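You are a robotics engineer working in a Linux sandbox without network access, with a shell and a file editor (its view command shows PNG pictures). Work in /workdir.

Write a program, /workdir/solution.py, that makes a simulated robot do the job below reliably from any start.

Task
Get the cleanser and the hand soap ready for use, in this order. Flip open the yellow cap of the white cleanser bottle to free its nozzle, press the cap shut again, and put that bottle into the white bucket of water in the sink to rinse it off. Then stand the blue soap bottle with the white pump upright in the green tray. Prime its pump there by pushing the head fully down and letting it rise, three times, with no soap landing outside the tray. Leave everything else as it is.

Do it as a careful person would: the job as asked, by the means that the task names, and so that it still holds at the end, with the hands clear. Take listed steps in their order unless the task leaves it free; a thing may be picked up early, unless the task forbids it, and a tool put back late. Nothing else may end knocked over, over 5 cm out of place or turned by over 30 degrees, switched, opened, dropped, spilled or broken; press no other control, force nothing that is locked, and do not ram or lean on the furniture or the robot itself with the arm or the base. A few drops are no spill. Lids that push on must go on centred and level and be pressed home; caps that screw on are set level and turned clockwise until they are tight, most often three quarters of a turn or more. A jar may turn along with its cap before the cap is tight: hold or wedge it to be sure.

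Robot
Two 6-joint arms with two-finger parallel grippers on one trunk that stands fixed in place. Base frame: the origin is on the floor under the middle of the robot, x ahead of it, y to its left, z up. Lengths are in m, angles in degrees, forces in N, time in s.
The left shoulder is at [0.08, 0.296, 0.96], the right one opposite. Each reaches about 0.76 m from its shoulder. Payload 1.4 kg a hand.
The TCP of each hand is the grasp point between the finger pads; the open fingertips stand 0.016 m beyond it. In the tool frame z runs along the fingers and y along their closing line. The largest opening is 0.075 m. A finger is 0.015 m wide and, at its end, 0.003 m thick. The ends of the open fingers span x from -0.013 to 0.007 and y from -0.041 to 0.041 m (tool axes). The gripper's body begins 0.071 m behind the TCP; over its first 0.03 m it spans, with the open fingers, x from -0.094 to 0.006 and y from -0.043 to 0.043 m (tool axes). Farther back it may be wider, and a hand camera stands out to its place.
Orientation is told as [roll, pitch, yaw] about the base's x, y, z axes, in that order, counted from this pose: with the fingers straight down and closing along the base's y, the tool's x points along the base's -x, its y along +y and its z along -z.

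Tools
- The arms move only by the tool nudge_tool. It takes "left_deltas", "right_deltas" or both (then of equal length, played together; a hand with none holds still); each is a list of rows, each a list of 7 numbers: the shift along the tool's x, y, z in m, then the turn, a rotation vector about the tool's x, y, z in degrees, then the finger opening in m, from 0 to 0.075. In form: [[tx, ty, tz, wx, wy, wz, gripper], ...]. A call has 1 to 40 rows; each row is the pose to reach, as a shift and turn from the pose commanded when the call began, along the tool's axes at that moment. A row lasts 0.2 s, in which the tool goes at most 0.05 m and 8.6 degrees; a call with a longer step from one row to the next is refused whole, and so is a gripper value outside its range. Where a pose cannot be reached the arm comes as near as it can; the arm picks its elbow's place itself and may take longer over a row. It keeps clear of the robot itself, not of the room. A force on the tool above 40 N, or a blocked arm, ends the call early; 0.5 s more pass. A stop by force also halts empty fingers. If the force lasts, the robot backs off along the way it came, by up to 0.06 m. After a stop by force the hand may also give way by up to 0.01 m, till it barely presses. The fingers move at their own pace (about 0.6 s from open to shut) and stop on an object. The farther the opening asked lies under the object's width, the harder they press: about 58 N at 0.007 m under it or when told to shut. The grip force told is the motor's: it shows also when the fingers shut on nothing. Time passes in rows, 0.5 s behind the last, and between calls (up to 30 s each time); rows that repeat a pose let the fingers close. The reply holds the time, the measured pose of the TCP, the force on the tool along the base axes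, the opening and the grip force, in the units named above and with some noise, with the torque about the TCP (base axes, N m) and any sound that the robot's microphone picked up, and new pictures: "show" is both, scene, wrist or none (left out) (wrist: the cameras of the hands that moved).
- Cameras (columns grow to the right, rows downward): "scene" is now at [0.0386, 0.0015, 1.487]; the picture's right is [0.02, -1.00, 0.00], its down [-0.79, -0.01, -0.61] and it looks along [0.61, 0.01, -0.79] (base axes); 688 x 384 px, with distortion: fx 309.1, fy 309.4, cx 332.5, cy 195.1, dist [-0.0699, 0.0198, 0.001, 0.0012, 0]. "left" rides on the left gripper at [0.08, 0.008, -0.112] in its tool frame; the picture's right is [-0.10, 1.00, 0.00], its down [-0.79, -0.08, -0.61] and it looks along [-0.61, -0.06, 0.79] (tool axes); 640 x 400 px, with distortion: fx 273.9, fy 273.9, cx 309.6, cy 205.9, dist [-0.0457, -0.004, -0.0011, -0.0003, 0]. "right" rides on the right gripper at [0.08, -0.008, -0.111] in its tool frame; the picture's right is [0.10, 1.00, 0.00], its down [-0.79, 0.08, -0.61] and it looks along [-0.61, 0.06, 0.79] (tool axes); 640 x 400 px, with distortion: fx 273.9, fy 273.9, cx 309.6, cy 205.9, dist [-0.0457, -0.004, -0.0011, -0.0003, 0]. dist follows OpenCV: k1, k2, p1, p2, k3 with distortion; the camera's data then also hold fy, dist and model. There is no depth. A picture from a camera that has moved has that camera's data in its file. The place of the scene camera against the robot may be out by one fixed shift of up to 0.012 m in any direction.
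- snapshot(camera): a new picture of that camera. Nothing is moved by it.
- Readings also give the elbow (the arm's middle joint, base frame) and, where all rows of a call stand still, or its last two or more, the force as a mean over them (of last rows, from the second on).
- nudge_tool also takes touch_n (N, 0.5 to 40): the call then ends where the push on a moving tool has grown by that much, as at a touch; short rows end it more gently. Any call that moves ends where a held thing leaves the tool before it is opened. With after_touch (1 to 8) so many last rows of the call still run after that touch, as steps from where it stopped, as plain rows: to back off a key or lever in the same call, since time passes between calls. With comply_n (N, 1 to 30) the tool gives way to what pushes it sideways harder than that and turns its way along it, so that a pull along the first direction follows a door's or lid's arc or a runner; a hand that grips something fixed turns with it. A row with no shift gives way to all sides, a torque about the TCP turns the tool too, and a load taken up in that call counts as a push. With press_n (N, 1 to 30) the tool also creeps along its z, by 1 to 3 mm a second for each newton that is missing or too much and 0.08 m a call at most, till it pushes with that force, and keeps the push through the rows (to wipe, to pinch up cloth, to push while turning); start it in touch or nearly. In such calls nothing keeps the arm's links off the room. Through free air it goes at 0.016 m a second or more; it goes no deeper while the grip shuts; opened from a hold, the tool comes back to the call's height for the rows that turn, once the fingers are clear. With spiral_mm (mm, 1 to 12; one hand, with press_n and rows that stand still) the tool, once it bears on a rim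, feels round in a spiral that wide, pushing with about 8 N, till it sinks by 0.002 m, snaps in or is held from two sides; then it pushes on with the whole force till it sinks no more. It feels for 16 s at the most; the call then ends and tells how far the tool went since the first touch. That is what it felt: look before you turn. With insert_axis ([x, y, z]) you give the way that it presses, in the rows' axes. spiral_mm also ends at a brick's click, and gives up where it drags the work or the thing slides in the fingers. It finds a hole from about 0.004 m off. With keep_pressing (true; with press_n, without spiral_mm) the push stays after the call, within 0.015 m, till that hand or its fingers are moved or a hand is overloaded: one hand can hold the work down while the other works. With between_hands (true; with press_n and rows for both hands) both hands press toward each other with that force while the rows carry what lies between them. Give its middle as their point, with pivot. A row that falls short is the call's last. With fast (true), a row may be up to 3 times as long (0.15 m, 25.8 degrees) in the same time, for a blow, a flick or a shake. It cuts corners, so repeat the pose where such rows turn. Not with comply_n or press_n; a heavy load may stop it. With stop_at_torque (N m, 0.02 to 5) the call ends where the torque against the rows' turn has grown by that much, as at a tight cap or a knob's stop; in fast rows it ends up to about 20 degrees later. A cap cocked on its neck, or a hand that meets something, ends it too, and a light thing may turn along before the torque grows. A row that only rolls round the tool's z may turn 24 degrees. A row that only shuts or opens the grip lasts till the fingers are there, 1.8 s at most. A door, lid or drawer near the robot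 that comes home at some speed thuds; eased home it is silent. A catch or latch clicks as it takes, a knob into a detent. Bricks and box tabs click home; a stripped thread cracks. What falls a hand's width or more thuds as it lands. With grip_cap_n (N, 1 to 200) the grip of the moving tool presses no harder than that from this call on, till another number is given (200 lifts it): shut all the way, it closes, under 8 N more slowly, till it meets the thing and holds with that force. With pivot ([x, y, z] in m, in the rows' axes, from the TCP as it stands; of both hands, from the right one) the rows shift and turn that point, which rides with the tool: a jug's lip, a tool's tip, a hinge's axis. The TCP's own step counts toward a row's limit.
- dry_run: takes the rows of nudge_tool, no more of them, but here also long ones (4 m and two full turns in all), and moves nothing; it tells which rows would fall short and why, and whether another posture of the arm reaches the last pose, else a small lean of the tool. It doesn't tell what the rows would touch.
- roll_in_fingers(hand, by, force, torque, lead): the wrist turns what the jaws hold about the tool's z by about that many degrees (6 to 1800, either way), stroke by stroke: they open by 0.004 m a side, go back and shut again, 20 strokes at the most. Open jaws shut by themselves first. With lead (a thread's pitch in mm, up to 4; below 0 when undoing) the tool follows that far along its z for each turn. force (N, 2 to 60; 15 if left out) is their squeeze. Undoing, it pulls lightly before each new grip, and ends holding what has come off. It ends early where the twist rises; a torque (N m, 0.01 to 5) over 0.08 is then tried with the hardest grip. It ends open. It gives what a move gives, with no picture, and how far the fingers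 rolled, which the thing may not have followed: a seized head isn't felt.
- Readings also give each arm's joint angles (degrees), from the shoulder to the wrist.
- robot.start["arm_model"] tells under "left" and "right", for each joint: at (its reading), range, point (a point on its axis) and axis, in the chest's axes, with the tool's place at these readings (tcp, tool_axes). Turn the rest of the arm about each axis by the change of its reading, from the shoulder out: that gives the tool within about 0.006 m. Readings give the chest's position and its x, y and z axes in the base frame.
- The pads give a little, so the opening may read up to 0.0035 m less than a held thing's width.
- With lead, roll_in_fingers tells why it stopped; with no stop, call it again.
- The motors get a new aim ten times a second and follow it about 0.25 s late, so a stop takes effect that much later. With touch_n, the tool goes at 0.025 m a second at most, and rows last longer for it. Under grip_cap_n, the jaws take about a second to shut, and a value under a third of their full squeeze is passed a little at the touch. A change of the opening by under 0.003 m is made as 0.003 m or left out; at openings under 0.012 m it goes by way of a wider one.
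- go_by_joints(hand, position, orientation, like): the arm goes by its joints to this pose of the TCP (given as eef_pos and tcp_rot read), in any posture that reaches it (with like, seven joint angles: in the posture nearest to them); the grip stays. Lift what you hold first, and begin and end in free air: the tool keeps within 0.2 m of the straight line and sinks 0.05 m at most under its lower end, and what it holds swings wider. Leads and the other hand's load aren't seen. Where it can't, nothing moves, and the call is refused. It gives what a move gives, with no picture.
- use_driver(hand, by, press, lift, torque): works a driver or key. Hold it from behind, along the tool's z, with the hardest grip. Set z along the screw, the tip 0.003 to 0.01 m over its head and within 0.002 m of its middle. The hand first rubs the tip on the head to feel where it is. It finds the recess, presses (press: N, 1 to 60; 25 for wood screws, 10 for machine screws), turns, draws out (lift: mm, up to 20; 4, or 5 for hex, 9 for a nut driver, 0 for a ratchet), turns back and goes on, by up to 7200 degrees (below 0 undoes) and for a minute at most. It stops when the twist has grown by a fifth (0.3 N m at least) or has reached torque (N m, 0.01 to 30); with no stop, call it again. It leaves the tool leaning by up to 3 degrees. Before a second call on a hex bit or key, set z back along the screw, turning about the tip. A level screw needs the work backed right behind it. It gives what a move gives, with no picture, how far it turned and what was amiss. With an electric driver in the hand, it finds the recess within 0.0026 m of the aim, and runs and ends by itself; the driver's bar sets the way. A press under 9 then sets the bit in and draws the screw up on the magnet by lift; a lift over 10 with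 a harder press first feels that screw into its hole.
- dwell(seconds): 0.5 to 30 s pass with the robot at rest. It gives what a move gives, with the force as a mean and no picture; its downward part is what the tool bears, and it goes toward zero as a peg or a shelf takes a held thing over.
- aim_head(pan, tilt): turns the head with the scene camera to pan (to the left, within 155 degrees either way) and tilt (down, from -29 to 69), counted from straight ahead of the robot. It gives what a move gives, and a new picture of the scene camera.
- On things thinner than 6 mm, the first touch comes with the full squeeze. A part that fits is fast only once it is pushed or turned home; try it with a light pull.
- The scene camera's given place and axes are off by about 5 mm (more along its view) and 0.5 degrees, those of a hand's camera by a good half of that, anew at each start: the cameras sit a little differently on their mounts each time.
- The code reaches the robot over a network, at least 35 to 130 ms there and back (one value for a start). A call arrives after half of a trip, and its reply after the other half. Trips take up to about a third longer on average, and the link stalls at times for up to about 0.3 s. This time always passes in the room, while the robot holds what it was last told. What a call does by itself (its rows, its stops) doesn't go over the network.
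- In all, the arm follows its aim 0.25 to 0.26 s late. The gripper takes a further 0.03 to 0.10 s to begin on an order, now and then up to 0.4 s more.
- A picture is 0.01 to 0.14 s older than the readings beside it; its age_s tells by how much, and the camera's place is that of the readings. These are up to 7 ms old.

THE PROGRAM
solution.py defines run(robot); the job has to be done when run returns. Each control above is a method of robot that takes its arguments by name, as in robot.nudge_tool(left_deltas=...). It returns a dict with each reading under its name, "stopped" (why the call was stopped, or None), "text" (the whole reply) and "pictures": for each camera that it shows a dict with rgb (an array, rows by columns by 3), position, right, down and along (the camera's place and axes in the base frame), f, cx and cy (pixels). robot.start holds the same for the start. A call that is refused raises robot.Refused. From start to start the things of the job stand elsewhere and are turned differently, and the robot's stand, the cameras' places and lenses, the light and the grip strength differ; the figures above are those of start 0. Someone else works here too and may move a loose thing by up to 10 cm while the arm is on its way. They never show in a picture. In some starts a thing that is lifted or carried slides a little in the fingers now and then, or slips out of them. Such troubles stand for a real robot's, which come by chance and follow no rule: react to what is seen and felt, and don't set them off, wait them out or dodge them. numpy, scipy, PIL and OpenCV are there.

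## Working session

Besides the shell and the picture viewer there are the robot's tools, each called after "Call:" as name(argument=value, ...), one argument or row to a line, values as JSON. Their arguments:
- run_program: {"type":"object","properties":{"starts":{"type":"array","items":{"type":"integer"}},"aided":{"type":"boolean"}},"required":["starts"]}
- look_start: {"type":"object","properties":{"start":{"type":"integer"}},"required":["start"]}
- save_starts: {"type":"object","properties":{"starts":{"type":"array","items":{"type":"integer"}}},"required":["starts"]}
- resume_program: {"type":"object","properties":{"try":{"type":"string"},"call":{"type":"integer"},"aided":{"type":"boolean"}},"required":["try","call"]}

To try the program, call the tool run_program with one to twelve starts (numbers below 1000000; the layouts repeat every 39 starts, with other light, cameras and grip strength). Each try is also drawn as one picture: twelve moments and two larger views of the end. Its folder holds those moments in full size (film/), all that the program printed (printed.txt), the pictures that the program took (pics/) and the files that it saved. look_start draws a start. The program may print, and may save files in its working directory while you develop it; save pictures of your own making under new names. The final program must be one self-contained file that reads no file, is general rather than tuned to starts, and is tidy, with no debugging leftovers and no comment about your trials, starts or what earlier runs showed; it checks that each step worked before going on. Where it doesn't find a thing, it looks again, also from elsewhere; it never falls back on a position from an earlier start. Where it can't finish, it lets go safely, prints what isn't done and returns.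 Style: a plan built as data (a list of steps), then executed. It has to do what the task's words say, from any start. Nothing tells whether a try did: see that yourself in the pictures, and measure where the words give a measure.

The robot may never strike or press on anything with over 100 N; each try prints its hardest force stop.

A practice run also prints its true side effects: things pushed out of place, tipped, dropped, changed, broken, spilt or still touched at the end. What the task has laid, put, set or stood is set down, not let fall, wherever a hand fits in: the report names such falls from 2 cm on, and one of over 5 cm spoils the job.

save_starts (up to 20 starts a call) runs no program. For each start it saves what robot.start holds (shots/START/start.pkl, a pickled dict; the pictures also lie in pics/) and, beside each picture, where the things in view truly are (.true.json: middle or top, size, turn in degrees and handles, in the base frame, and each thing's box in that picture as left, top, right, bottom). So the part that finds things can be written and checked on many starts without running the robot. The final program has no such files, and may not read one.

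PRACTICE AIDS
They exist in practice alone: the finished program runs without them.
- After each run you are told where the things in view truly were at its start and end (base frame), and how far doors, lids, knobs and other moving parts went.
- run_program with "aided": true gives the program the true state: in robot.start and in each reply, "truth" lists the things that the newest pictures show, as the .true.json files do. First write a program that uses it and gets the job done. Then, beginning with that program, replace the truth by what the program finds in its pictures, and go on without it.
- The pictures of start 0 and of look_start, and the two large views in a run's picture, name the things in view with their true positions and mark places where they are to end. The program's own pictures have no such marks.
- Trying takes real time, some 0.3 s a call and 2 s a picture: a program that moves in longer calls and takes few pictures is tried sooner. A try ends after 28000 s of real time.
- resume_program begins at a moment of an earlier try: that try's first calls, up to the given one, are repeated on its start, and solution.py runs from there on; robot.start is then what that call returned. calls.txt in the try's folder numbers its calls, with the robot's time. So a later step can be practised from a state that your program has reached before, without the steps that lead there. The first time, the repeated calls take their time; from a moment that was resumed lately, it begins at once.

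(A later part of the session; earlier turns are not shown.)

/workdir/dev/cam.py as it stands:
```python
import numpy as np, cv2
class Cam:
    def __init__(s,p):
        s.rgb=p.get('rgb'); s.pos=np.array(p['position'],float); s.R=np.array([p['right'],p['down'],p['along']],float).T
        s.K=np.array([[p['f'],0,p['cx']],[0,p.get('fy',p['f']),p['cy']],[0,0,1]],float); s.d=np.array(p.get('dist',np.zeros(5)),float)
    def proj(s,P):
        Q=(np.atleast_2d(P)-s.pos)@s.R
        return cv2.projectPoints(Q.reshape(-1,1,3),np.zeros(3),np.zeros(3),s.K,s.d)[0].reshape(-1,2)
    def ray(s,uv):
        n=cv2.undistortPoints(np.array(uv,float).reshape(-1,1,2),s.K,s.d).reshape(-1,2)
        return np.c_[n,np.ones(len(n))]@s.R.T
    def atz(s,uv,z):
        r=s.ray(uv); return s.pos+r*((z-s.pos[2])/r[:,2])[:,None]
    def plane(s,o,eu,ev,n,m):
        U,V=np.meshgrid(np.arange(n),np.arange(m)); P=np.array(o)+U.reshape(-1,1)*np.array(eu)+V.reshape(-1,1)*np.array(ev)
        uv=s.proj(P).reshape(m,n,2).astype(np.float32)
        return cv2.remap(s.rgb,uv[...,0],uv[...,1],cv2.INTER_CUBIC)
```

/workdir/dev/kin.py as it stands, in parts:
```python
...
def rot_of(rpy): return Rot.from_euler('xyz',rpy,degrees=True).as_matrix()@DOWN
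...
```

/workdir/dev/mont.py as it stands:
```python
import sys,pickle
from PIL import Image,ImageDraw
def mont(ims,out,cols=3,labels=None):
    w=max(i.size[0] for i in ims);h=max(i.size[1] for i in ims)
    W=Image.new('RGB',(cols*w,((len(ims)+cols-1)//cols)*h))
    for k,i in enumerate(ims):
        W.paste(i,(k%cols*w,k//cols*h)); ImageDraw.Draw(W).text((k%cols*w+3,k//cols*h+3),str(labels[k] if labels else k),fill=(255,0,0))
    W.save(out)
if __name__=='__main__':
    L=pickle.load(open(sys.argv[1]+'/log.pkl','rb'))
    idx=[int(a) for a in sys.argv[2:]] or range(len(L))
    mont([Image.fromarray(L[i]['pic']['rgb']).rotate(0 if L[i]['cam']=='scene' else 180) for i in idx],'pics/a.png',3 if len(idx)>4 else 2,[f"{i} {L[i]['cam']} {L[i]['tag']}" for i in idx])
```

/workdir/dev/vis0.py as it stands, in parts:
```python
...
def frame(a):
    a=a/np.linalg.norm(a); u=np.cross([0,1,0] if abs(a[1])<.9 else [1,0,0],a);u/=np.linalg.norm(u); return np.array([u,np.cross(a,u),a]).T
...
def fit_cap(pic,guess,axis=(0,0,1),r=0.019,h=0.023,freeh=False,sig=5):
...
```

```bash
cd /workdir; cat > /tmp/z.py <<'E'
import sys; sys.path.insert(0,'dev')
from mont import *; from vis0 import *; from kin import *
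np.set_printoptions(precision=1,suppress=True,linewidth=220)
L=pickle.load(open('runs/007_start24/log.pkl','rb'))
for l in L[1:]:
    x=l['state'];T={t['name']:t for t in l['truth']}
    p=np.array(x['right_eef_pos']);Rm=rot_of(x['right_tcp_rot'])
    if x['stopped']: print(x['text'][-400:]);break
    a=np.array(T['cream cleanser flip lid']['centre']);c=np.array(T['cream cleanser']['centre'])
    print(x['time_s'],Rm.T@(a-p)*1000,np.degrees(Rm.T@(a-c)/np.linalg.norm(a-c)),end=' | ')
ims=[Image.fromarray(L[i]['pic']['rgb']).rotate(180).crop((200,60,460,360)) for i in(2,9,12,20,24,25,26,28,29,30)]
mont(ims,'pics/a.png',5)
E
python3 /tmp/z.py
```

```text
53.9 [-13.   -1.5  11.6] [-46.8   0.1 -33.1] | 57.2 [-11.3  -0.5  11.2] [-46.4   0.1 -33.7] | 58.6 [-10.6   0.1  10.9] [-46.    0.3 -34.1] | 60.1 [-10.3   0.4  11.3] [-45.8   0.6 -34.5] | 61.5 [-10.1  -0.5  11.2] [-45.8  -0.1 -34.4] | 63.0 [-9.9 -0.1 11.6] [-45.8  -0.1 -34.4] | 64.5 [-9.8  0.9 11.9] [-46.    0.3 -34.2] | 65.9 [-10.2   0.4  12.1] [-46.2   0.3 -33.9] | 67.4 [-6.   0.1 13.4] [-46.3   0.1 -33.8] | 70.0 [-9.5  1.8 12.4] [-46.3   0.5 -33.8] | 72.3 [-8.9 -0.1 11.7] [-46.    0.4 -34.1] | 74.8 [-9.8  0.8 11.5] [-45.9   0.2 -34.3] | 76.2 [-10.    2.1  11.5] [-46.2   0.8 -33.9] | 78.1 [-8.3  0.9 12. ] [-45.8   0.5 -34.4] | 80.2 [-8.8  1.2 10.5] [-46.    0.1 -34.2] | 82.6 [-8.3  2.  12.6] [-46.2  -1.1 -33.9] | 84.9 [-9.8  2.5 12. ] [-46.1  -0.2 -34.1] | 87.3 [-8.2  0.4 12.3] [-46.3  -1.  -33.8] | 89.2 [-9.4 -1.7 12.4] [-46.2  -0.4 -33.9] | 91.3 [-9.7 -0.3 12.5] [-46.3  -0.3 -33.8] | 94.3 [-11.5   4.9  12.9] [-45.5  -0.3 -34.8] | 97.0 [-10.3   3.   12.2] [-45.9  -0.4 -34.3] | 99.6 [-9.9 -1.9 12.7] [-46.2  -0.6 -33.9] | 102.7 [-7.9  2.  11.8] [-46.1  -1.5 -33.9] | 105.2 [-6.3 -0.1 16.6] [-46.1  -1.6 -33.9] | 107.0 [-5.7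 -0.3 17.5] [-46.2  -1.8 -33.9] | 109.1 [-6.1  2.1 15.9] [-45.7  -1.9 -34.5] | 111.1 [-5.1  0.6 17.3] [-46.2  -1.4 -33.9] | 112.8 [-5.3  3.4 16.7] [-45.8  -1.9 -34.4] | 114.9 [-5.1  1.6 16.8] [-46.   -2.3 -34.1] | 
right_joint angles: [32.9, 11.3, 0.0, 67.2, 45.3, 120.5, -4.8]
right_elbow: [0.1199, -0.261, 1.219]
right joints allow a turn about the tool's z of: [120.0, -110.0]
chest position: [0.0, 0.0001, 0.9599]
chest axes: [[1.0, 0.0, 0.0], [0.0, 1.0, 0.0], [0.0, 0.0, 1.0]]
head pan, tilt: [-1.5, 53.7]
stopped in row 8 (right hand): the held thing left the tool; the commanded pose is now the measured one
```

View /workdir/pics/a.png

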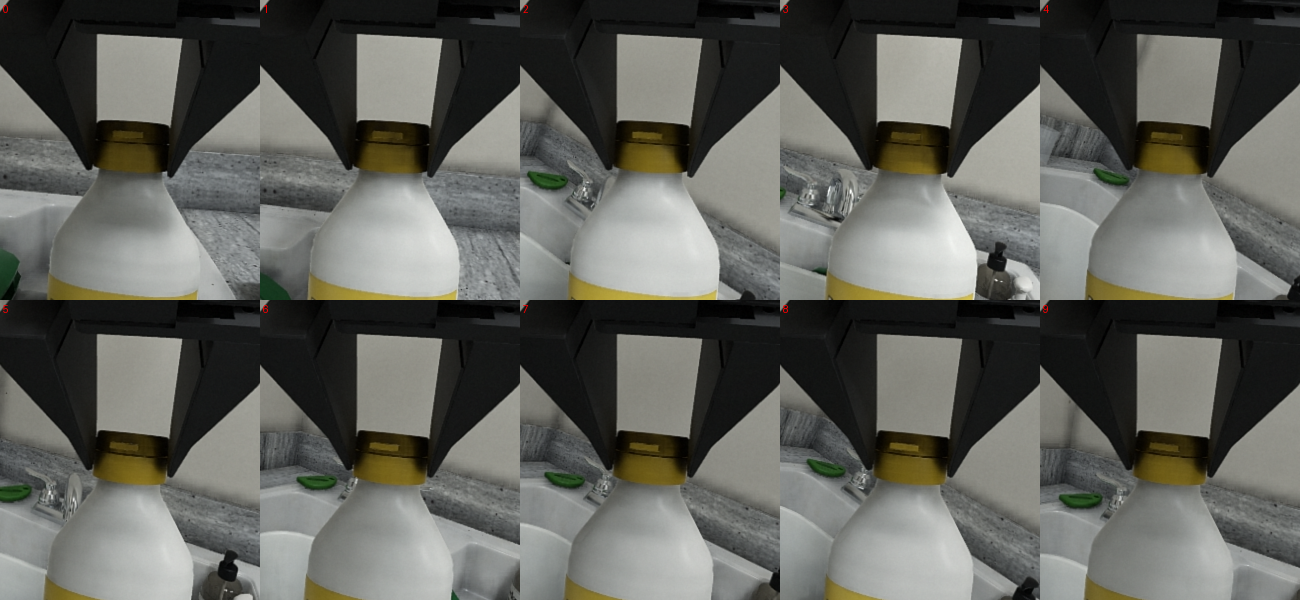

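```bash
cd /workdir; cat > /tmp/z.py <<'E'
import sys; sys.path.insert(0,'dev')
from mont import *; from kin import *
from scipy.optimize import least_squares
np.set_printoptions(precision=4,suppress=True,linewidth=220)
D=pickle.load(open('runs/007_start24/D.pkl','rb'))
X=[('right',x) for _,_,x in D]
for r in('004_start0','005_start13'):
    X+=[(h,l['state']) for l in pickle.load(open(f'runs/{r}/log.pkl','rb')) for h in('left','right')]
X+=[(h,pickle.load(open(f'shots/{s}/start.pkl','rb'))) for s in range(39) for h in('left','right')]
R0=np.array([[0,0,1],[0,1,0],[-1,0,0.]])
def fk(c,h,q):
    s=1 if h=='right' else -1
    a,q2,q3,q4,y,r=s*q[0],q[1],q[2],q[3],s*(90-q[4]),s*q[5]
    w=rv([0,q2,0])@[0,0,c[0]]+rv([0,q2+q3-90,0])@[c[1],0,c[2]]+rv([0,q2+q3-90+q4,0])@[c[3],0,0]+[.02,0,0]
    R=rv([0,0,a])@rv([0,q2+q3-90+q4,0])@rv([0,0,y])@rv([r,0,0])@R0
    return np.array([.06,-s*.3,.96])+rv([0,0,a])@w+R@[c[4],0,c[5]],R
def res(c): return np.concatenate([fk(c,h,np.array(x[h+'_joint angles'])[J])[0]-x[h+'_eef_pos'] for h,x in X])
s=least_squares(res,[.264,.245,.06,.074,.044,.166]);print(s.x,np.std(s.fun),np.abs(s.fun).max())
print(np.percentile([np.degrees(Rot.from_matrix(fk(s.x,h,np.array(x[h+'_joint angles'])[J])[1].T@rot_of(x[h+'_tcp_rot'])).magnitude()) for h,x in X],[50,90,100]))
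E
python3 /tmp/z.py
```

```text
[0.264  0.2449 0.06   0.0741 0.0439 0.1662] 0.00023077922956813636 0.0007702965215159452
[0.0808 0.1292 0.208 ]
```

```bash
mkdir -p /workdir/src; cd /workdir; cat > src/a_geom.py <<'E'
import cv2
import numpy as np
from scipy import ndimage as ndi
from scipy.optimize import least_squares, minimize
from scipy.spatial.transform import Rotation

UP = np.array([0.0, 0.0, 1.0])


class Failed(Exception):
    """A step could not be done."""


# ---------------------------------------------------------------- geometry

def turn(vector):
    """Rotation matrix of a rotation vector in degrees."""
    return cv2.Rodrigues(np.radians(np.asarray(vector, float)))[0]


def turn_vector(matrix):
    return Rotation.from_matrix(matrix[:3, :3]).as_rotvec(degrees=True)


def pose(position=(0, 0, 0), axes=np.eye(3)):
    result = np.eye(4)
    result[:3, :3], result[:3, 3] = axes[:3, :3], position
    return result


def inverse(frame):
    return pose(-frame[:3, :3].T @ frame[:3, 3], frame[:3, :3].T)


def apply(frame, points):
    return np.asarray(points, float) @ frame[:3, :3].T + frame[:3, 3]


def shifted(frame, shift):
    return pose(frame[:3, 3] + shift, frame)


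def turned(frame, vector, about):
    """The frame turned about a point, both given in the base's axes."""
    return pose(about, turn(vector)) @ pose(-np.asarray(about)) @ frame


def blend(a, b, share):
    swing = turn(share * turn_vector(inverse(a) @ b))
    return pose(a[:3, 3] + share * (b[:3, 3] - a[:3, 3]), a[:3, :3] @ swing)


def gap(a, b):
    """Distance (m) and angle (degrees) between two poses."""
    return np.linalg.norm(a[:3, 3] - b[:3, 3]), np.linalg.norm(turn_vector(inverse(a) @ b))


def unit(vector):
    return np.asarray(vector, float) / (np.linalg.norm(vector) + 1e-12)


def wrap(angle, period=360.0):
    return (angle + period / 2) % period - period / 2


def bearing(vector):
    return float(np.degrees(np.arctan2(vector[1], vector[0])))


def toward(angle):
    return np.array([np.cos(np.radians(angle)), np.sin(np.radians(angle)), 0.0])


def swing_between(a, b):
    """The shortest turn (rotation vector) that takes direction a to direction b."""
    across = np.cross(unit(a), unit(b))
    return unit(across) * np.degrees(np.arctan2(np.linalg.norm(across), unit(a) @ unit(b)))


# -------------------------------------------------------------- kinematics

FINGERS_DOWN = np.diag([-1.0, 1.0, -1.0])
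FINGERS_AHEAD = np.array([[0.0, 0, 1], [0, 1, 0], [-1, 0, 0]])
ARM_BASE = {"left": np.array([0.06, 0.30, 0.96]), "right": np.array([0.06, -0.30, 0.96])}
SHOULDER_OUT, UPPER_ARM, FOREARM, WRIST_LINK = 0.02, 0.264, 0.2522, 0.074
WRIST_TO_TCP = np.array([0.044, 0.0, 0.1662])
# Joints: swivel, upper arm's dip, elbow's bend, wrist's pitch, yaw and roll.
JOINT_LOW = np.array([-140.0, -178, 0, -88, -88, -118])
JOINT_HIGH = np.array([140.0, 28, 161, 88, 88, 118])
JOINT_STIFFNESS = np.array([80.0, 80, 80, 22, 10, 10])        # N m / rad
JOINT_FRICTION = np.array([0.25, 0.45, 0.45, 0.5, 0.4, 0.45])  # lag in degrees


def aimed(heading, dip, roll=0.0):
    """Tool axes with the fingers along a heading, dipped below the level, camera underneath."""
    return turn([0, 0, heading]) @ turn([0, dip, 0]) @ FINGERS_AHEAD @ turn([0, 0, roll])


def chain(side, joints):
    """The tool's pose, and a point on and the direction of each joint's axis."""
    links = ((UP, SHOULDER_OUT), ([0, 1, 0], UPPER_ARM), ([0, 1, 0], FOREARM),
             ([0, 1, 0], WRIST_LINK), (UP, 0.0), ([1, 0, 0], 0.0))
    place, axes, points, directions = ARM_BASE[side], np.eye(3), [], []
    for angle, (axis, length) in zip(joints, links):
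        points.append(place)
        directions.append(axes @ axis)
        axes = axes @ turn(np.multiply(axis, angle))
        place = place + axes[:, 0] * length
    axes = axes @ FINGERS_AHEAD
    return pose(place + axes @ WRIST_TO_TCP, axes), np.array(points), np.array(directions)


def joints_for(side, tool):
    """Joint angles of a tool pose; beyond the arm's reach the elbow's bend is negative."""
    wrist = apply(tool, -WRIST_TO_TCP) - ARM_BASE[side]
    swivel = bearing(wrist)
    m = turn([0, 0, -swivel]) @ tool[:3, :3] @ FINGERS_AHEAD.T
    dip, yaw = np.arctan2(-m[2, 0], m[0, 0]), np.arcsin(np.clip(m[1, 0], -1, 1))
    roll = np.arctan2(-m[1, 2], m[1, 1])
    out = np.hypot(*wrist[:2]) - SHOULDER_OUT - WRIST_LINK * np.cos(dip)
    down = -wrist[2] - WRIST_LINK * np.sin(dip)
    cosine = (out ** 2 + down ** 2 - UPPER_ARM ** 2 - FOREARM ** 2) / (2 * UPPER_ARM * FOREARM)
    bend = np.arccos(max(cosine, -1.0)) if cosine <= 1 else -np.arccosh(cosine)
    upper = np.arctan2(down, out) - np.arctan2(FOREARM * np.sin(bend), UPPER_ARM + FOREARM * np.cos(bend))
    return np.r_[swivel, np.degrees([upper, bend, dip - upper - bend, yaw, roll])]


def joint_margin(side, tool):
    """Degrees left to the nearest joint limit at a tool pose."""
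    joints = joints_for(side, tool)
    return min((joints - JOINT_LOW).min(), (JOINT_HIGH - joints).min())


def give(side, joints, force, at=(0, 0, 0), torque=(0, 0, 0)):
    """How far each soft joint yields while the hand exerts a force at a point of the tool."""
    tool, points, directions = chain(side, joints)
    moments = np.cross(apply(tool, at) - points, force) + torque
    return np.degrees((moments * directions).sum(1) / JOINT_STIFFNESS)

E
cat > /tmp/z.py <<'E'
import sys,pickle; sys.path.insert(0,'src')
from a_geom import *
np.set_printoptions(precision=2,suppress=True,linewidth=220)
D=pickle.load(open('runs/007_start24/D.pkl','rb'))
prev=None;A=[];B=[]
for i,(P,R,x) in enumerate(D[:39]):
    M=pose(x['right_eef_pos'],Rotation.from_euler('xyz',x['right_tcp_rot'],degrees=True).as_matrix()@FINGERS_DOWN)
    q=joints_for('right',M);qc=joints_for('right',pose(P,R))
    if prev is not None and i<27: A.append(q-prev);B.append(qc-q)
    if i>32: print(i,q,'moved',q-prev,'dq',qc-q,give('right',q,[0,0,7],[.08,0,.065]))
    prev=q
A=np.array(A);B=np.array(B)
for j in range(6):
    m=np.abs(A[:,j])>.5; o=np.argsort(A[m,j]);print(j,np.c_[A[m,j],B[m,j]][o][::2].T)
E
python3 /tmp/z.py
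```

```text
33 [ 13.37 -67.68  58.3   53.76  -9.63   8.34] moved [-0.04  0.71 -3.17  3.25  0.19 -0.04] dq [-0.09 -1.57 -2.87 -4.2  -1.22 -0.63] [ 0.   -2.41 -1.91 -2.41 -0.59 -0.06]
34 [ 13.44 -67.12  55.34  56.36  -9.65   8.42] moved [ 0.06  0.55 -2.95  2.61 -0.02  0.08] dq [-0.15 -1.42 -3.25 -4.18 -1.2  -0.71] [ 0.   -2.41 -1.9  -2.39 -0.59 -0.06]
35 [ 13.35 -49.03   5.79  87.65  -9.84   8.26] moved [ -0.09  18.09 -49.55  31.28  -0.19  -0.15] dq [ -0.07   7.7  -22.62   6.26  -1.01  -0.55] [ 0.   -2.45 -1.58 -2.4  -0.62 -0.08]
36 [ 30.71 -73.25  48.    67.2  -11.48  -9.94] moved [ 17.36 -24.22  42.21 -20.45  -1.64 -18.21] dq [-0.2  -2.32 -3.66 -4.31 -2.12 -1.76] [ 0.   -2.22 -1.84 -2.53 -1.8  -1.29]
37 [ 20.71 -73.95  49.41  65.61   9.16   0.21] moved [-9.99 -0.7   1.4  -1.59 20.64 10.15] dq [-0.17 -1.43 -4.15 -4.55  0.95  0.6 ] [ 0.   -2.25 -1.88 -2.67  0.98  0.53]
38 [ 31.68 -66.21  25.29  82.03 -15.86  -9.29] moved [ 10.96   7.74 -24.11  16.42 -25.03  -9.5 ] dq [ 0.05  0.4  -6.65 -2.74 -2.44 -1.66] [ 0.   -2.18 -1.65 -2.53 -2.17 -1.49]
0 [[-12.81 -11.52  -6.64  -4.82  -1.03  -0.67   0.54   0.97   3.38   4.44   7.29   9.78  14.72]
 [ -0.48  -0.22  -0.34  -0.13  -0.26  -0.31   0.28   0.05  -0.14   0.42   0.21   0.3    0.05]]
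1 [[-17.29 -14.93  -8.21  -5.7   -3.27  -2.77  -2.45  -0.66   4.27   7.58  14.65  21.02  25.45]
 [ -0.23  -0.53  -0.5   -0.19  -0.38  -0.23  -0.37  -0.33   0.48   0.68   0.59   0.04   0.46]]
2 [[-34.93 -27.52 -17.87  -4.11  -1.36   0.9    3.08   3.25   5.7    8.71  12.9   18.14  19.45]
 [ -0.7   -0.12  -0.59  -0.33  -0.86   0.06   0.19  -0.06   0.37  -0.28   0.48   0.38   0.11]]
3 [[-25.78 -14.75  -9.86  -7.8   -7.38  -3.57  -1.52   2.11   2.4    2.94  17.91  20.38]
 [ -0.4   -0.83  -0.24  -0.47  -0.22  -0.17  -0.62   0.31   0.63   0.6    0.22   0.39]]
4 [[-21.43 -18.13 -15.93 -11.78  -4.28  -2.01  -1.11   2.7    8.27  11.79  16.96  18.78]
 [ -0.6   -0.32  -0.45  -0.72  -0.22  -0.38   0.18   0.39   0.5    0.48   0.26   0.17]]
5 [[-11.31  -6.73  -5.71  -4.9   -3.43  -2.22  -1.68  -0.51   3.04   3.67   5.97   8.08  16.46]
 [ -0.33  -0.22  -0.3   -0.37  -0.41  -0.68  -0.38  -0.48   0.55   0.19   0.2    0.31   0.09]]
```

```bash
cd /workdir; sed -i 's/np.array(\[80.0, 80, 80, 22, 10, 10\])/np.array([80.0, 80, 80, 10, 10, 10])/' src/a_geom.py
cat > src/c_arm.py <<'E'

# ------------------------------------------------------------------ motion

OPEN = 0.075
FINGERTIP = np.array([0.0055, 0.0, 0.016])


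def load(force=(0, 0, 0), at=(0, 0, 0), torque=(0, 0, 0)):
    """What a hand exerts: a force (base axes) at a point of the tool, and a torque."""
    return np.array([force, at, torque], float)


class Arm:
    """One arm. The command runs ahead of the goal by the joints' give and friction."""

    def __init__(self, rig, side):
        self.rig, self.side = rig, side
        self.opening = OPEN
        self.load = load()
        self.rest()

    def reading(self, name):
        return np.array(self.rig.state[f"{self.side}_{name}"], float)

    @property
    def pose(self):
        axes = Rotation.from_euler("xyz", self.reading("tcp_rot"), degrees=True).as_matrix()
        return pose(self.reading("eef_pos"), axes @ FINGERS_DOWN)

    @property
    def width(self):
        return float(self.reading("grip_width"))

    def rest(self):
        """Take the measured pose as goal and command."""
        self.goal = self.command = self.pose
        self.load, self.bias, self.lag = load(), np.zeros(6), np.zeros(6)

    def command_for(self, joints, exerted):
        joints = joints + give(self.side, joints, *exerted) + self.bias + self.lag
        return chain(self.side, np.clip(joints, JOINT_LOW, JOINT_HIGH))[0]

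    def route(self, *targets, exert=None, speed=0.12, by_joints=False, rows=1):
        """Commands that lead smoothly through the targets while the load changes to `exert`."""
        knots = [self.goal, *(targets or [self.goal])]
        exert = self.load if exert is None else exert
        ends = [joints_for(self.side, knot) for knot in knots]
        lengths = [max(d, a * 0.004, 1e-6) for d, a in map(gap, knots, knots[1:])]
        marks = np.r_[0, np.cumsum(lengths)]
        travel = marks[-1] + 0.004 * np.linalg.norm(exert[0] - self.load[0])
        count = max(rows, int(np.ceil(travel / (0.2 * speed))))
        commands, before = [], ends[0]
        for share in (1 - np.cos(np.pi * np.arange(1, count + 1) / count)) / 2:
            leg = min(np.searchsorted(marks, share * marks[-1]), len(lengths)) - 1
            part = (share * marks[-1] - marks[leg]) / lengths[leg]
            if by_joints:
                joints = ends[leg] + part * (ends[leg + 1] - ends[leg])
            else:
                joints = joints_for(self.side, blend(knots[leg], knots[leg + 1], part))
            self.lag = np.clip(self.lag + 3 * (joints - before), -JOINT_FRICTION, JOINT_FRICTION)
            yielded = (1 - share) * give(self.side, joints, *self.load) + share * give(self.side, joints, *exert)
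            aim = np.clip(joints + yielded + self.bias + self.lag, JOINT_LOW, JOINT_HIGH)
            commands.append(chain(self.side, aim)[0])
            before = joints
        self.goal, self.load = knots[-1], exert
        return commands

    def move(self, *targets, **how):
        return self.rig.play({self: self.route(*targets, **how)})

    def settle(self, within=0.0012, tries=5):
        """Correct the command until the hand has come to its goal."""
        for _ in range(tries):
            distance, angle = gap(self.pose, self.goal)
            if distance < within and angle < 700 * within:
                break
            miss = np.clip(joints_for(self.side, self.goal) - joints_for(self.side, self.pose), -4, 4)
            self.bias += 0.8 * miss
            self.lag = np.clip(self.lag + miss, -JOINT_FRICTION, JOINT_FRICTION)
            self.move()

    def grip(self, opening, force=200):
        self.opening = opening
        self.rig.play({self: [self.command] * 2}, grip_cap_n=force)
        return self.width

    def park(self, target):
        """Go to a pose in free air by the joints; the command is then known exactly."""
        angles = Rotation.from_matrix(target[:3, :3] @ FINGERS_DOWN).as_euler("xyz", degrees=True)
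        self.rig.call("go_by_joints", hand=self.side, position=target[:3, 3].tolist(), orientation=angles.tolist())
        self.rest()
        self.goal = self.command = target

    def strain(self):
        """Degrees by which each joint trails its command."""
        return joints_for(self.side, self.command) - joints_for(self.side, self.pose)


class Rig:
    """The robot with its newest readings."""

    def __init__(self, robot):
        self.robot, self.state = robot, robot.start
        self.left, self.right = Arm(self, "left"), Arm(self, "right")

    def call(self, name, **arguments):
        self.state = getattr(self.robot, name)(**arguments)
        return self.state

    def play(self, routes, **options):
        """Run the commands of one or both arms; tells why it stopped early, or None."""
        count = max(map(len, routes.values()))
        routes = {arm: [arm.command] + r + r[-1:] * (count - len(r)) for arm, r in routes.items()}
        rows = {arm: [] for arm in routes}
        for k in range(count):
            steps = [gap(r[k], r[k + 1]) for r in routes.values()]
            parts = 1 + int(max(max(d / 0.045, a / 7.0) for d, a in steps))
            for arm, r in routes.items():
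                rows[arm] += [blend(r[k], r[k + 1], (i + 1) / parts) for i in range(parts)]
        for first in range(0, max(map(len, rows.values())), 40):
            deltas = {}
            for arm, commands in rows.items():
                steps = [inverse(arm.command) @ c for c in commands[first:first + 40]]
                deltas[f"{arm.side}_deltas"] = [np.r_[s[:3, 3], turn_vector(s), arm.opening].tolist() for s in steps]
            stopped = self.call("nudge_tool", **deltas, **options)["stopped"]
            for arm, commands in rows.items():
                arm.command = commands[first:first + 40][-1]
                if stopped:
                    arm.rest()
            if stopped:
                return stopped
        return None

E
cat > dev/proxy.py <<'E'

import pickle as _pk, traceback as _tb, sys as _sys
np.set_printoptions(precision=4,suppress=True,linewidth=200)
class Proxy:
    def __init__(s,robot):
        s._r=robot; s.start=robot.start; s.Refused=robot.Refused; s.log=[]; s.calls=[]; s.last=robot.start; s.T={}; s.n=0; s.tag=''
        for t in robot.start.get('truth') or []: s.T[t['name']]={**s.T.get(t['name'],{}),**t}
    def __getattr__(s,name):
        def f(**kw):
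            r=getattr(s._r,name)(**kw); s.n+=1
            if 'time_s' in r:
                s.last={k:v for k,v in r.items() if k!='pictures'}; s.calls.append((s.n,name,kw,s.last))
                if r['stopped']: print('  !!',s.n,r['stopped'][:170])
                for k in r:
                    if 'sound' in k or 'heard' in k: print('  ~~',s.n,k,r[k])
            for t in r.get('truth') or []: s.T[t['name']]={**s.T.get(t['name'],{}),**t}
            for c,p in (r.get('pictures') or {}).items(): s.log.append(dict(tag=f'{s.n} {s.tag}',n=s.n,cam=c,pic=p,truth=r.get('truth'),state={k:v for k,v in s.last.items() if k!='pictures'}))
            return r
        return f
    def tell(s,*a):
        l=s.T.get('cream cleanser flip lid');c=s.T.get('cream cleanser')
        if l: print('  T',s.n,'lid',l['centre'],l['now'],'body',c['centre'],c['yaw'],c['tilt'],*a)
def run(robot):
    global PX
    PX=Proxy(robot)
    try: main(PX)
    except Exception: _tb.print_exc(file=_sys.stdout)
    finally:
        _pk.dump(PX.log,open('log.pkl','wb')); _pk.dump(PX.calls,open('calls.pkl','wb'))
E
cat > dev/e1.py <<'E'
import sys; sys.path.insert(0,'/workdir/dev')
from vis0 import fit_cap
def main(robot):
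    rig=Rig(robot); a=rig.right
    a.move(shifted(a.pose,[0,0,1.06-a.pose[2,3]]))
    a.park(pose([0.4,-0.3,1.1],aimed(0,30)))
    c=np.array(robot.T['cream cleanser flip lid']['centre'])+[0,0,.005]
    def snap(): return robot.snapshot(camera='right')['pictures']['right']
    def tell(*x): snap(); robot.tell('err',((a.pose-a.goal)[:3,3]*1000).round(1),'strain',a.strain().round(1),a.width,*x)
    def cap():
        f=fit_cap(snap(),c,r=.0195); print(f['p'],f['a']); return f['p']
    R=aimed(-3,15)
    a.move(pose(c+[-0.05,0,0.03],R)); t=cap()
    a.move(pose(t+[-.006,0,0.002],R)); a.settle(); t=cap()
    G=pose(t+[0,0,-.0075]-R@[.006,0,.006],R); a.move(G); a.settle(.0007); tell()
    a.grip(0); tell()
    hinge=t+toward(-3)*.02+[0,0,-.008]
    for ang in (5,10,15,20,25,30,35):
        a.move(turned(G,R[:,1]*ang,hinge),speed=.05); tell(ang)
    a.grip(OPEN); tell()
    a.move(shifted(a.goal,[-0.03,0,0.0])); tell()
E
cat > build.sh <<'E'
#!/bin/bash
cd /workdir; cat src/*.py "$@" dev/proxy.py > solution.py; python3 -m py_compile solution.py
E
chmod +x build.sh; ./build.sh dev/e1.py
```

```text
(no output)
```

Call:
run_program(
  starts=[24],
  aided=true,
)

```text
start 24: the program ran to its end; ended at 19 s after 28 calls; force stops 0; side effects: none; picture: runs/008_start24/film.png
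truly, at the start (base frame, m): cream cleanser flip lid middle [0.591, -0.205, 1.038], turned to -0.0 degrees (shut 0.0, open 150.0); cream cleanser middle [0.591, -0.205, 0.931], turned -93.0 degrees; bucket middle [0.603, 0.079, 0.751], turned -84.0 degrees; hand soap bottle middle [0.697, -0.204, 0.894], turned 143.0 degrees; peg tray top [0.557, -0.378, 0.918], turned 179.0 degrees; hand soap pump middle [0.7, -0.205, 0.976], slid to -0.0 (shut 0.0, open 0.009); soil level dial middle [0.531, -0.554, 1.024], turned to 76.0 degrees (shut 0.0, open 114.0); peg tray middle [0.557, -0.378, 0.934], turned 179.0 degrees; wash temperature dial middle [0.531, -0.662, 1.024], turned to 76.0 degrees (shut 0.0, open 114.0); washer lid middle [0.217, -0.811, 0.911], turned to -0.0 degrees (shut 0.0, open 103.0); outlet test button middle [0.613, 0.493, 1.168], slid to -0.0 (shut 0.0, open 0.002); outlet reset button middle [0.613, 0.493, 1.177], slid to -0.0 (shut 0.0, open 0.002); measuring cup middle [0.677, 0.412, 0.957], turned -63.0 degrees; night light middle [0.614, 0.48, 1.216], turned 0.0 degrees
truly, at the end (base frame, m): cream cleanser flip lid middle [0.59, -0.204, 1.038], turned to -0.0 degrees (shut 0.0, open 150.0); cream cleanser middle [0.59, -0.204, 0.931], turned -98.0 degrees; bucket middle [0.603, 0.079, 0.751], turned -84.0 degrees; hand soap bottle middle [0.697, -0.204, 0.894], turned 143.0 degrees; peg tray top [0.557, -0.378, 0.918], turned 179.0 degrees; hand soap pump middle [0.7, -0.205, 0.976], slid to -0.0 (shut 0.0, open 0.009); peg tray middle [0.557, -0.378, 0.934], turned 179.0 degrees; bucket handle middle [0.617, -0.056, 0.886], turned to -0.0 degrees (shut 0.0, open 164.0); castile soap pump middle [0.796, -0.183, 0.98], slid to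 -0.0 (shut 0.0, open 0.009); castile soap bottle middle [0.801, -0.184, 0.897], turned -90.0 degrees; swivel spout middle [0.764, 0.088, 1.019], turned to 35.5 degrees (shut -35.0, open 60.0); tall plastic cup middle [0.615, -0.132, 0.695], turned -90.0 degrees; outlet test button middle [0.613, 0.493, 1.168], slid to -0.0 (shut 0.0, open 0.002); outlet reset button middle [0.613, 0.493, 1.177], slid to -0.0 (shut 0.0, open 0.002); cold tap handle middle [0.827, 0.075, 0.969], turned to 0.0 degrees (shut 0.0, open 80.0); measuring cup middle [0.677, 0.412, 0.957], turned -63.0 degrees
truly, parts that move: cream cleanser flip lid turns from 0 (shut) to 150 (open) degrees: -0 at the start, -0 to 0.7 on the way, -0 at the end; hand soap pump slides from 0 (shut) to 9 (open) mm: -0 at the start, -0 to -0 on the way, -0 at the end; soil level dial turns from 0 (shut) to 114 (open) degrees: 76 at the start, 76 to 76 on the way, 76 at the end; wash temperature dial turns from 0 (shut) to 114 (open) degrees: 76 at the start, 76 to 76 on the way, 76 at the end; washer lid turns from 0 (shut) to 103 (open) degrees: -0 at the start, -0 to -0 on the way, -0 at the end; outlet test button slides from 0 (shut) to 2 (open) mm: -0 at the start, -0 to -0 on the way, -0 at the end; outlet reset button slides from 0 (shut) to 2 (open) mm: -0 at the start, -0 to -0 on the way, -0 at the end; washer cycle dial turns from 0 (shut) to 225 (open) degrees: 0 at the start, 0 to 0 on the way, 0 at the end
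[ 0.5861 -0.2035  1.0448] [0.039  0.0107 0.9992]
[ 0.5858 -0.2056  1.0476] [-0.1912 -0.0019  0.9816]
  T 8 lid [0.591, -0.205, 1.038] -0.0 body [0.591, -0.205, 0.931] -93.0 0 err [-0.4  0.3 -0.2] strain [-0.3  0.5 -0.8  0.4  0.5 -0.4] 0.075
  T 10 lid [0.591, -0.205, 1.038] 0.0 body [0.591, -0.205, 0.931] -93.0 0 err [-0.2  0.2 -0.3] strain [-0.3  0.5 -0.6  0.2  0.4 -0.2] 0.0391
  T 12 lid [0.592, -0.205, 1.039] 0.5 body [0.592, -0.205, 0.931] -93.0 0 err [ 0.9  0.4 -1.6] strain [-0.2  0.2 -0.6  0.9  0.1  0.6] 0.0394 5
  T 14 lid [0.592, -0.205, 1.039] 0.6 body [0.591, -0.205, 0.931] -94.0 0 err [ 0.4  0.3 -3.2] strain [-0.2  0.3 -0.9  1.1  0.   0.6] 0.0394 10
  T 16 lid [0.592, -0.205, 1.039] 0.7 body [0.592, -0.205, 0.931] -94.0 0 err [ 1.   0.2 -4.3] strain [-0.1  0.1 -0.8  0.9 -0.2  0.5] 0.0394 15
  T 18 lid [0.592, -0.205, 1.039] 0.7 body [0.591, -0.205, 0.931] -95.0 0 err [-0.2  0.3 -5.8] strain [-0.1 -0.  -0.5  0.2 -0.2  0.3] 0.0394 20
  T 20 lid [0.593, -0.204, 1.039] 0.6 body [0.592, -0.204, 0.931] -96.0 1 err [ 0.1  1.2 -7.2] strain [-0.3  0.2 -1.3  1.1  0.2  0.2] 0.0394 25
  T 22 lid [0.595, -0.204, 1.039] 0.6 body [0.593, -0.204, 0.931] -96.0 1 err [ 1.   1.7 -8. ] strain [-0.3 -0.3 -0.6  0.6  0.   0.3] 0.0394 30
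  T 24 lid [0.595, -0.205, 1.039] 0.3 body [0.593, -0.204, 0.931] -98.0 1 err [ 0.5  1.2 -9.8] strain [-0.2 -0.5 -0.5  0.3  0.1 -0.1] 0.0394 35
  T 26 lid [0.59, -0.204, 1.038] -0.0 body [0.591, -0.204, 0.931] -98.0 0 err [ 0.4  2.  -9.8] strain [-0.3 -0.5 -0.6  0.3  0.  -0.1] 0.075
  T 28 lid [0.59, -0.204, 1.038] -0.0 body [0.59, -0.204, 0.931] -98.0 0 err [ 0.7  1.  -2.7] strain [ 0.2 -0.5  0.  -0.1 -0.4  0.1] 0.075
```

```bash
cd /workdir; cat > dev/crop.py <<'E'
import sys,glob; sys.path.insert(0,'/workdir/dev')
from mont import *
import numpy as np
# usage: crop.py run cam x0 y0 x1 y1 scale cols idx...
run=sorted(glob.glob(f'/workdir/runs/{sys.argv[1]}*'))[-1]; cam=sys.argv[2]; box=list(map(int,sys.argv[3:7])); sc=float(sys.argv[7]); cols=int(sys.argv[8])
L=[l for l in pickle.load(open(run+'/log.pkl','rb')) if cam in(l['cam'],'all')]
print([(i,l['n']) for i,l in enumerate(L)] if len(sys.argv)<=9 else '')
idx=[int(a) for a in sys.argv[9:]] or range(len(L))
ims=[]
for i in idx:
    im=Image.fromarray((255*(L[i]['pic']['rgb']/255.)**0.7).astype(np.uint8)).rotate(0 if L[i]['cam']=='scene' else 180).crop(box); ims.append(im.resize((int(im.size[0]*sc),int(im.size[1]*sc)),Image.BICUBIC))
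mont(ims,'/workdir/pics/a.png',cols,[f"{i}: {L[i]['cam']} {L[i]['tag']}" for i in idx])
E
python3 dev/crop.py 008 right 250 110 410 270 2 4 1 2 3 5 7 9 10 11
```

```text
(no output)
```

View /workdir/pics/a.png

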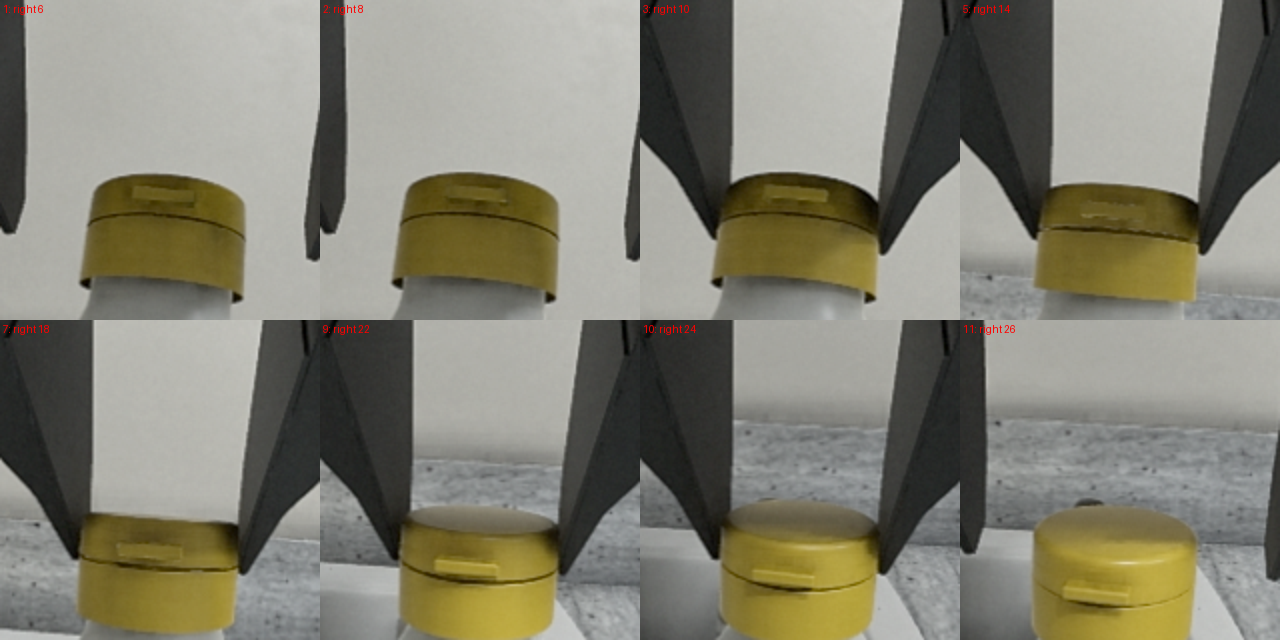

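```bash
cd /workdir; cat > dev/e1.py <<'E'
import sys; sys.path.insert(0,'/workdir/dev')
from vis0 import fit_cap
def main(robot):
    rig=Rig(robot); a=rig.right
    a.move(shifted(a.pose,[0,0,1.06-a.pose[2,3]]))
    a.park(pose([0.4,-0.3,1.1],aimed(0,30)))
    c=np.array(robot.T['cream cleanser flip lid']['centre'])+[0,0,.005]; yaw=robot.T['cream cleanser']['yaw']
    def snap(): return robot.snapshot(camera='right')['pictures']['right']
    def tell(*x): snap(); robot.tell('err',((a.pose-a.goal)[:3,3]*1000).round(1),'strain',a.strain().round(1),a.width,*x)
    def cap():
        f=fit_cap(snap(),c,r=.0195,sig=1); print(f['p'],f['a']); return f['p']
    if abs(yaw)>60:
        R=aimed(-3,15)
        a.move(pose(c+[-0.05,0,0.03],R)); t=cap()
        a.move(pose(t+[-.006,0,0.002],R)); a.settle(); t=cap()
        G=pose(t+[0,0,-.006]-R@[.006,0,.002],R); a.move(G); a.settle(.0007); tell()
        a.grip(0); tell()
        hinge=t+toward(-3)*.02+[0,0,-.008]
        for f in (3,5,7,8.5):
            a.move(exert=load([0,0,f])); tell(f)
        for ang in (5,10,15):
            a.move(turned(G,R[:,1]*ang,hinge),speed=.05); tell(ang)
        a.move(exert=load()); tell()
    else:
        R=aimed(yaw,12)
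        a.move(pose(c+[-0.05,0,0.03],R)); t=cap()
        a.move(pose(t+[-.006,0,0.002],R)); a.settle(); t=cap()
        tab=toward(yaw-90); ax=np.cross(tab,UP)
        G=turned(pose(t+[0,0,-.008]+.002*tab-R@[.006,0,.0],R),-6*ax,t+[0,0,-.008]); a.move(G); a.settle(.0007); tell()
        a.grip(0); tell()
        hinge=t-tab*.02+[0,0,-.008]
        for ang in (6,12,18,24,32,45,60,80,100,120):
            a.move(turned(G,ax*ang,hinge),speed=.05); tell(ang)
            if robot.T['cream cleanser']['tilt']>8: a.move(G);break
    a.grip(OPEN); tell()
    a.move(shifted(a.goal,[-0.05,0,0.0])); tell()
E
./build.sh dev/e1.py
```

```text
(no output)
```

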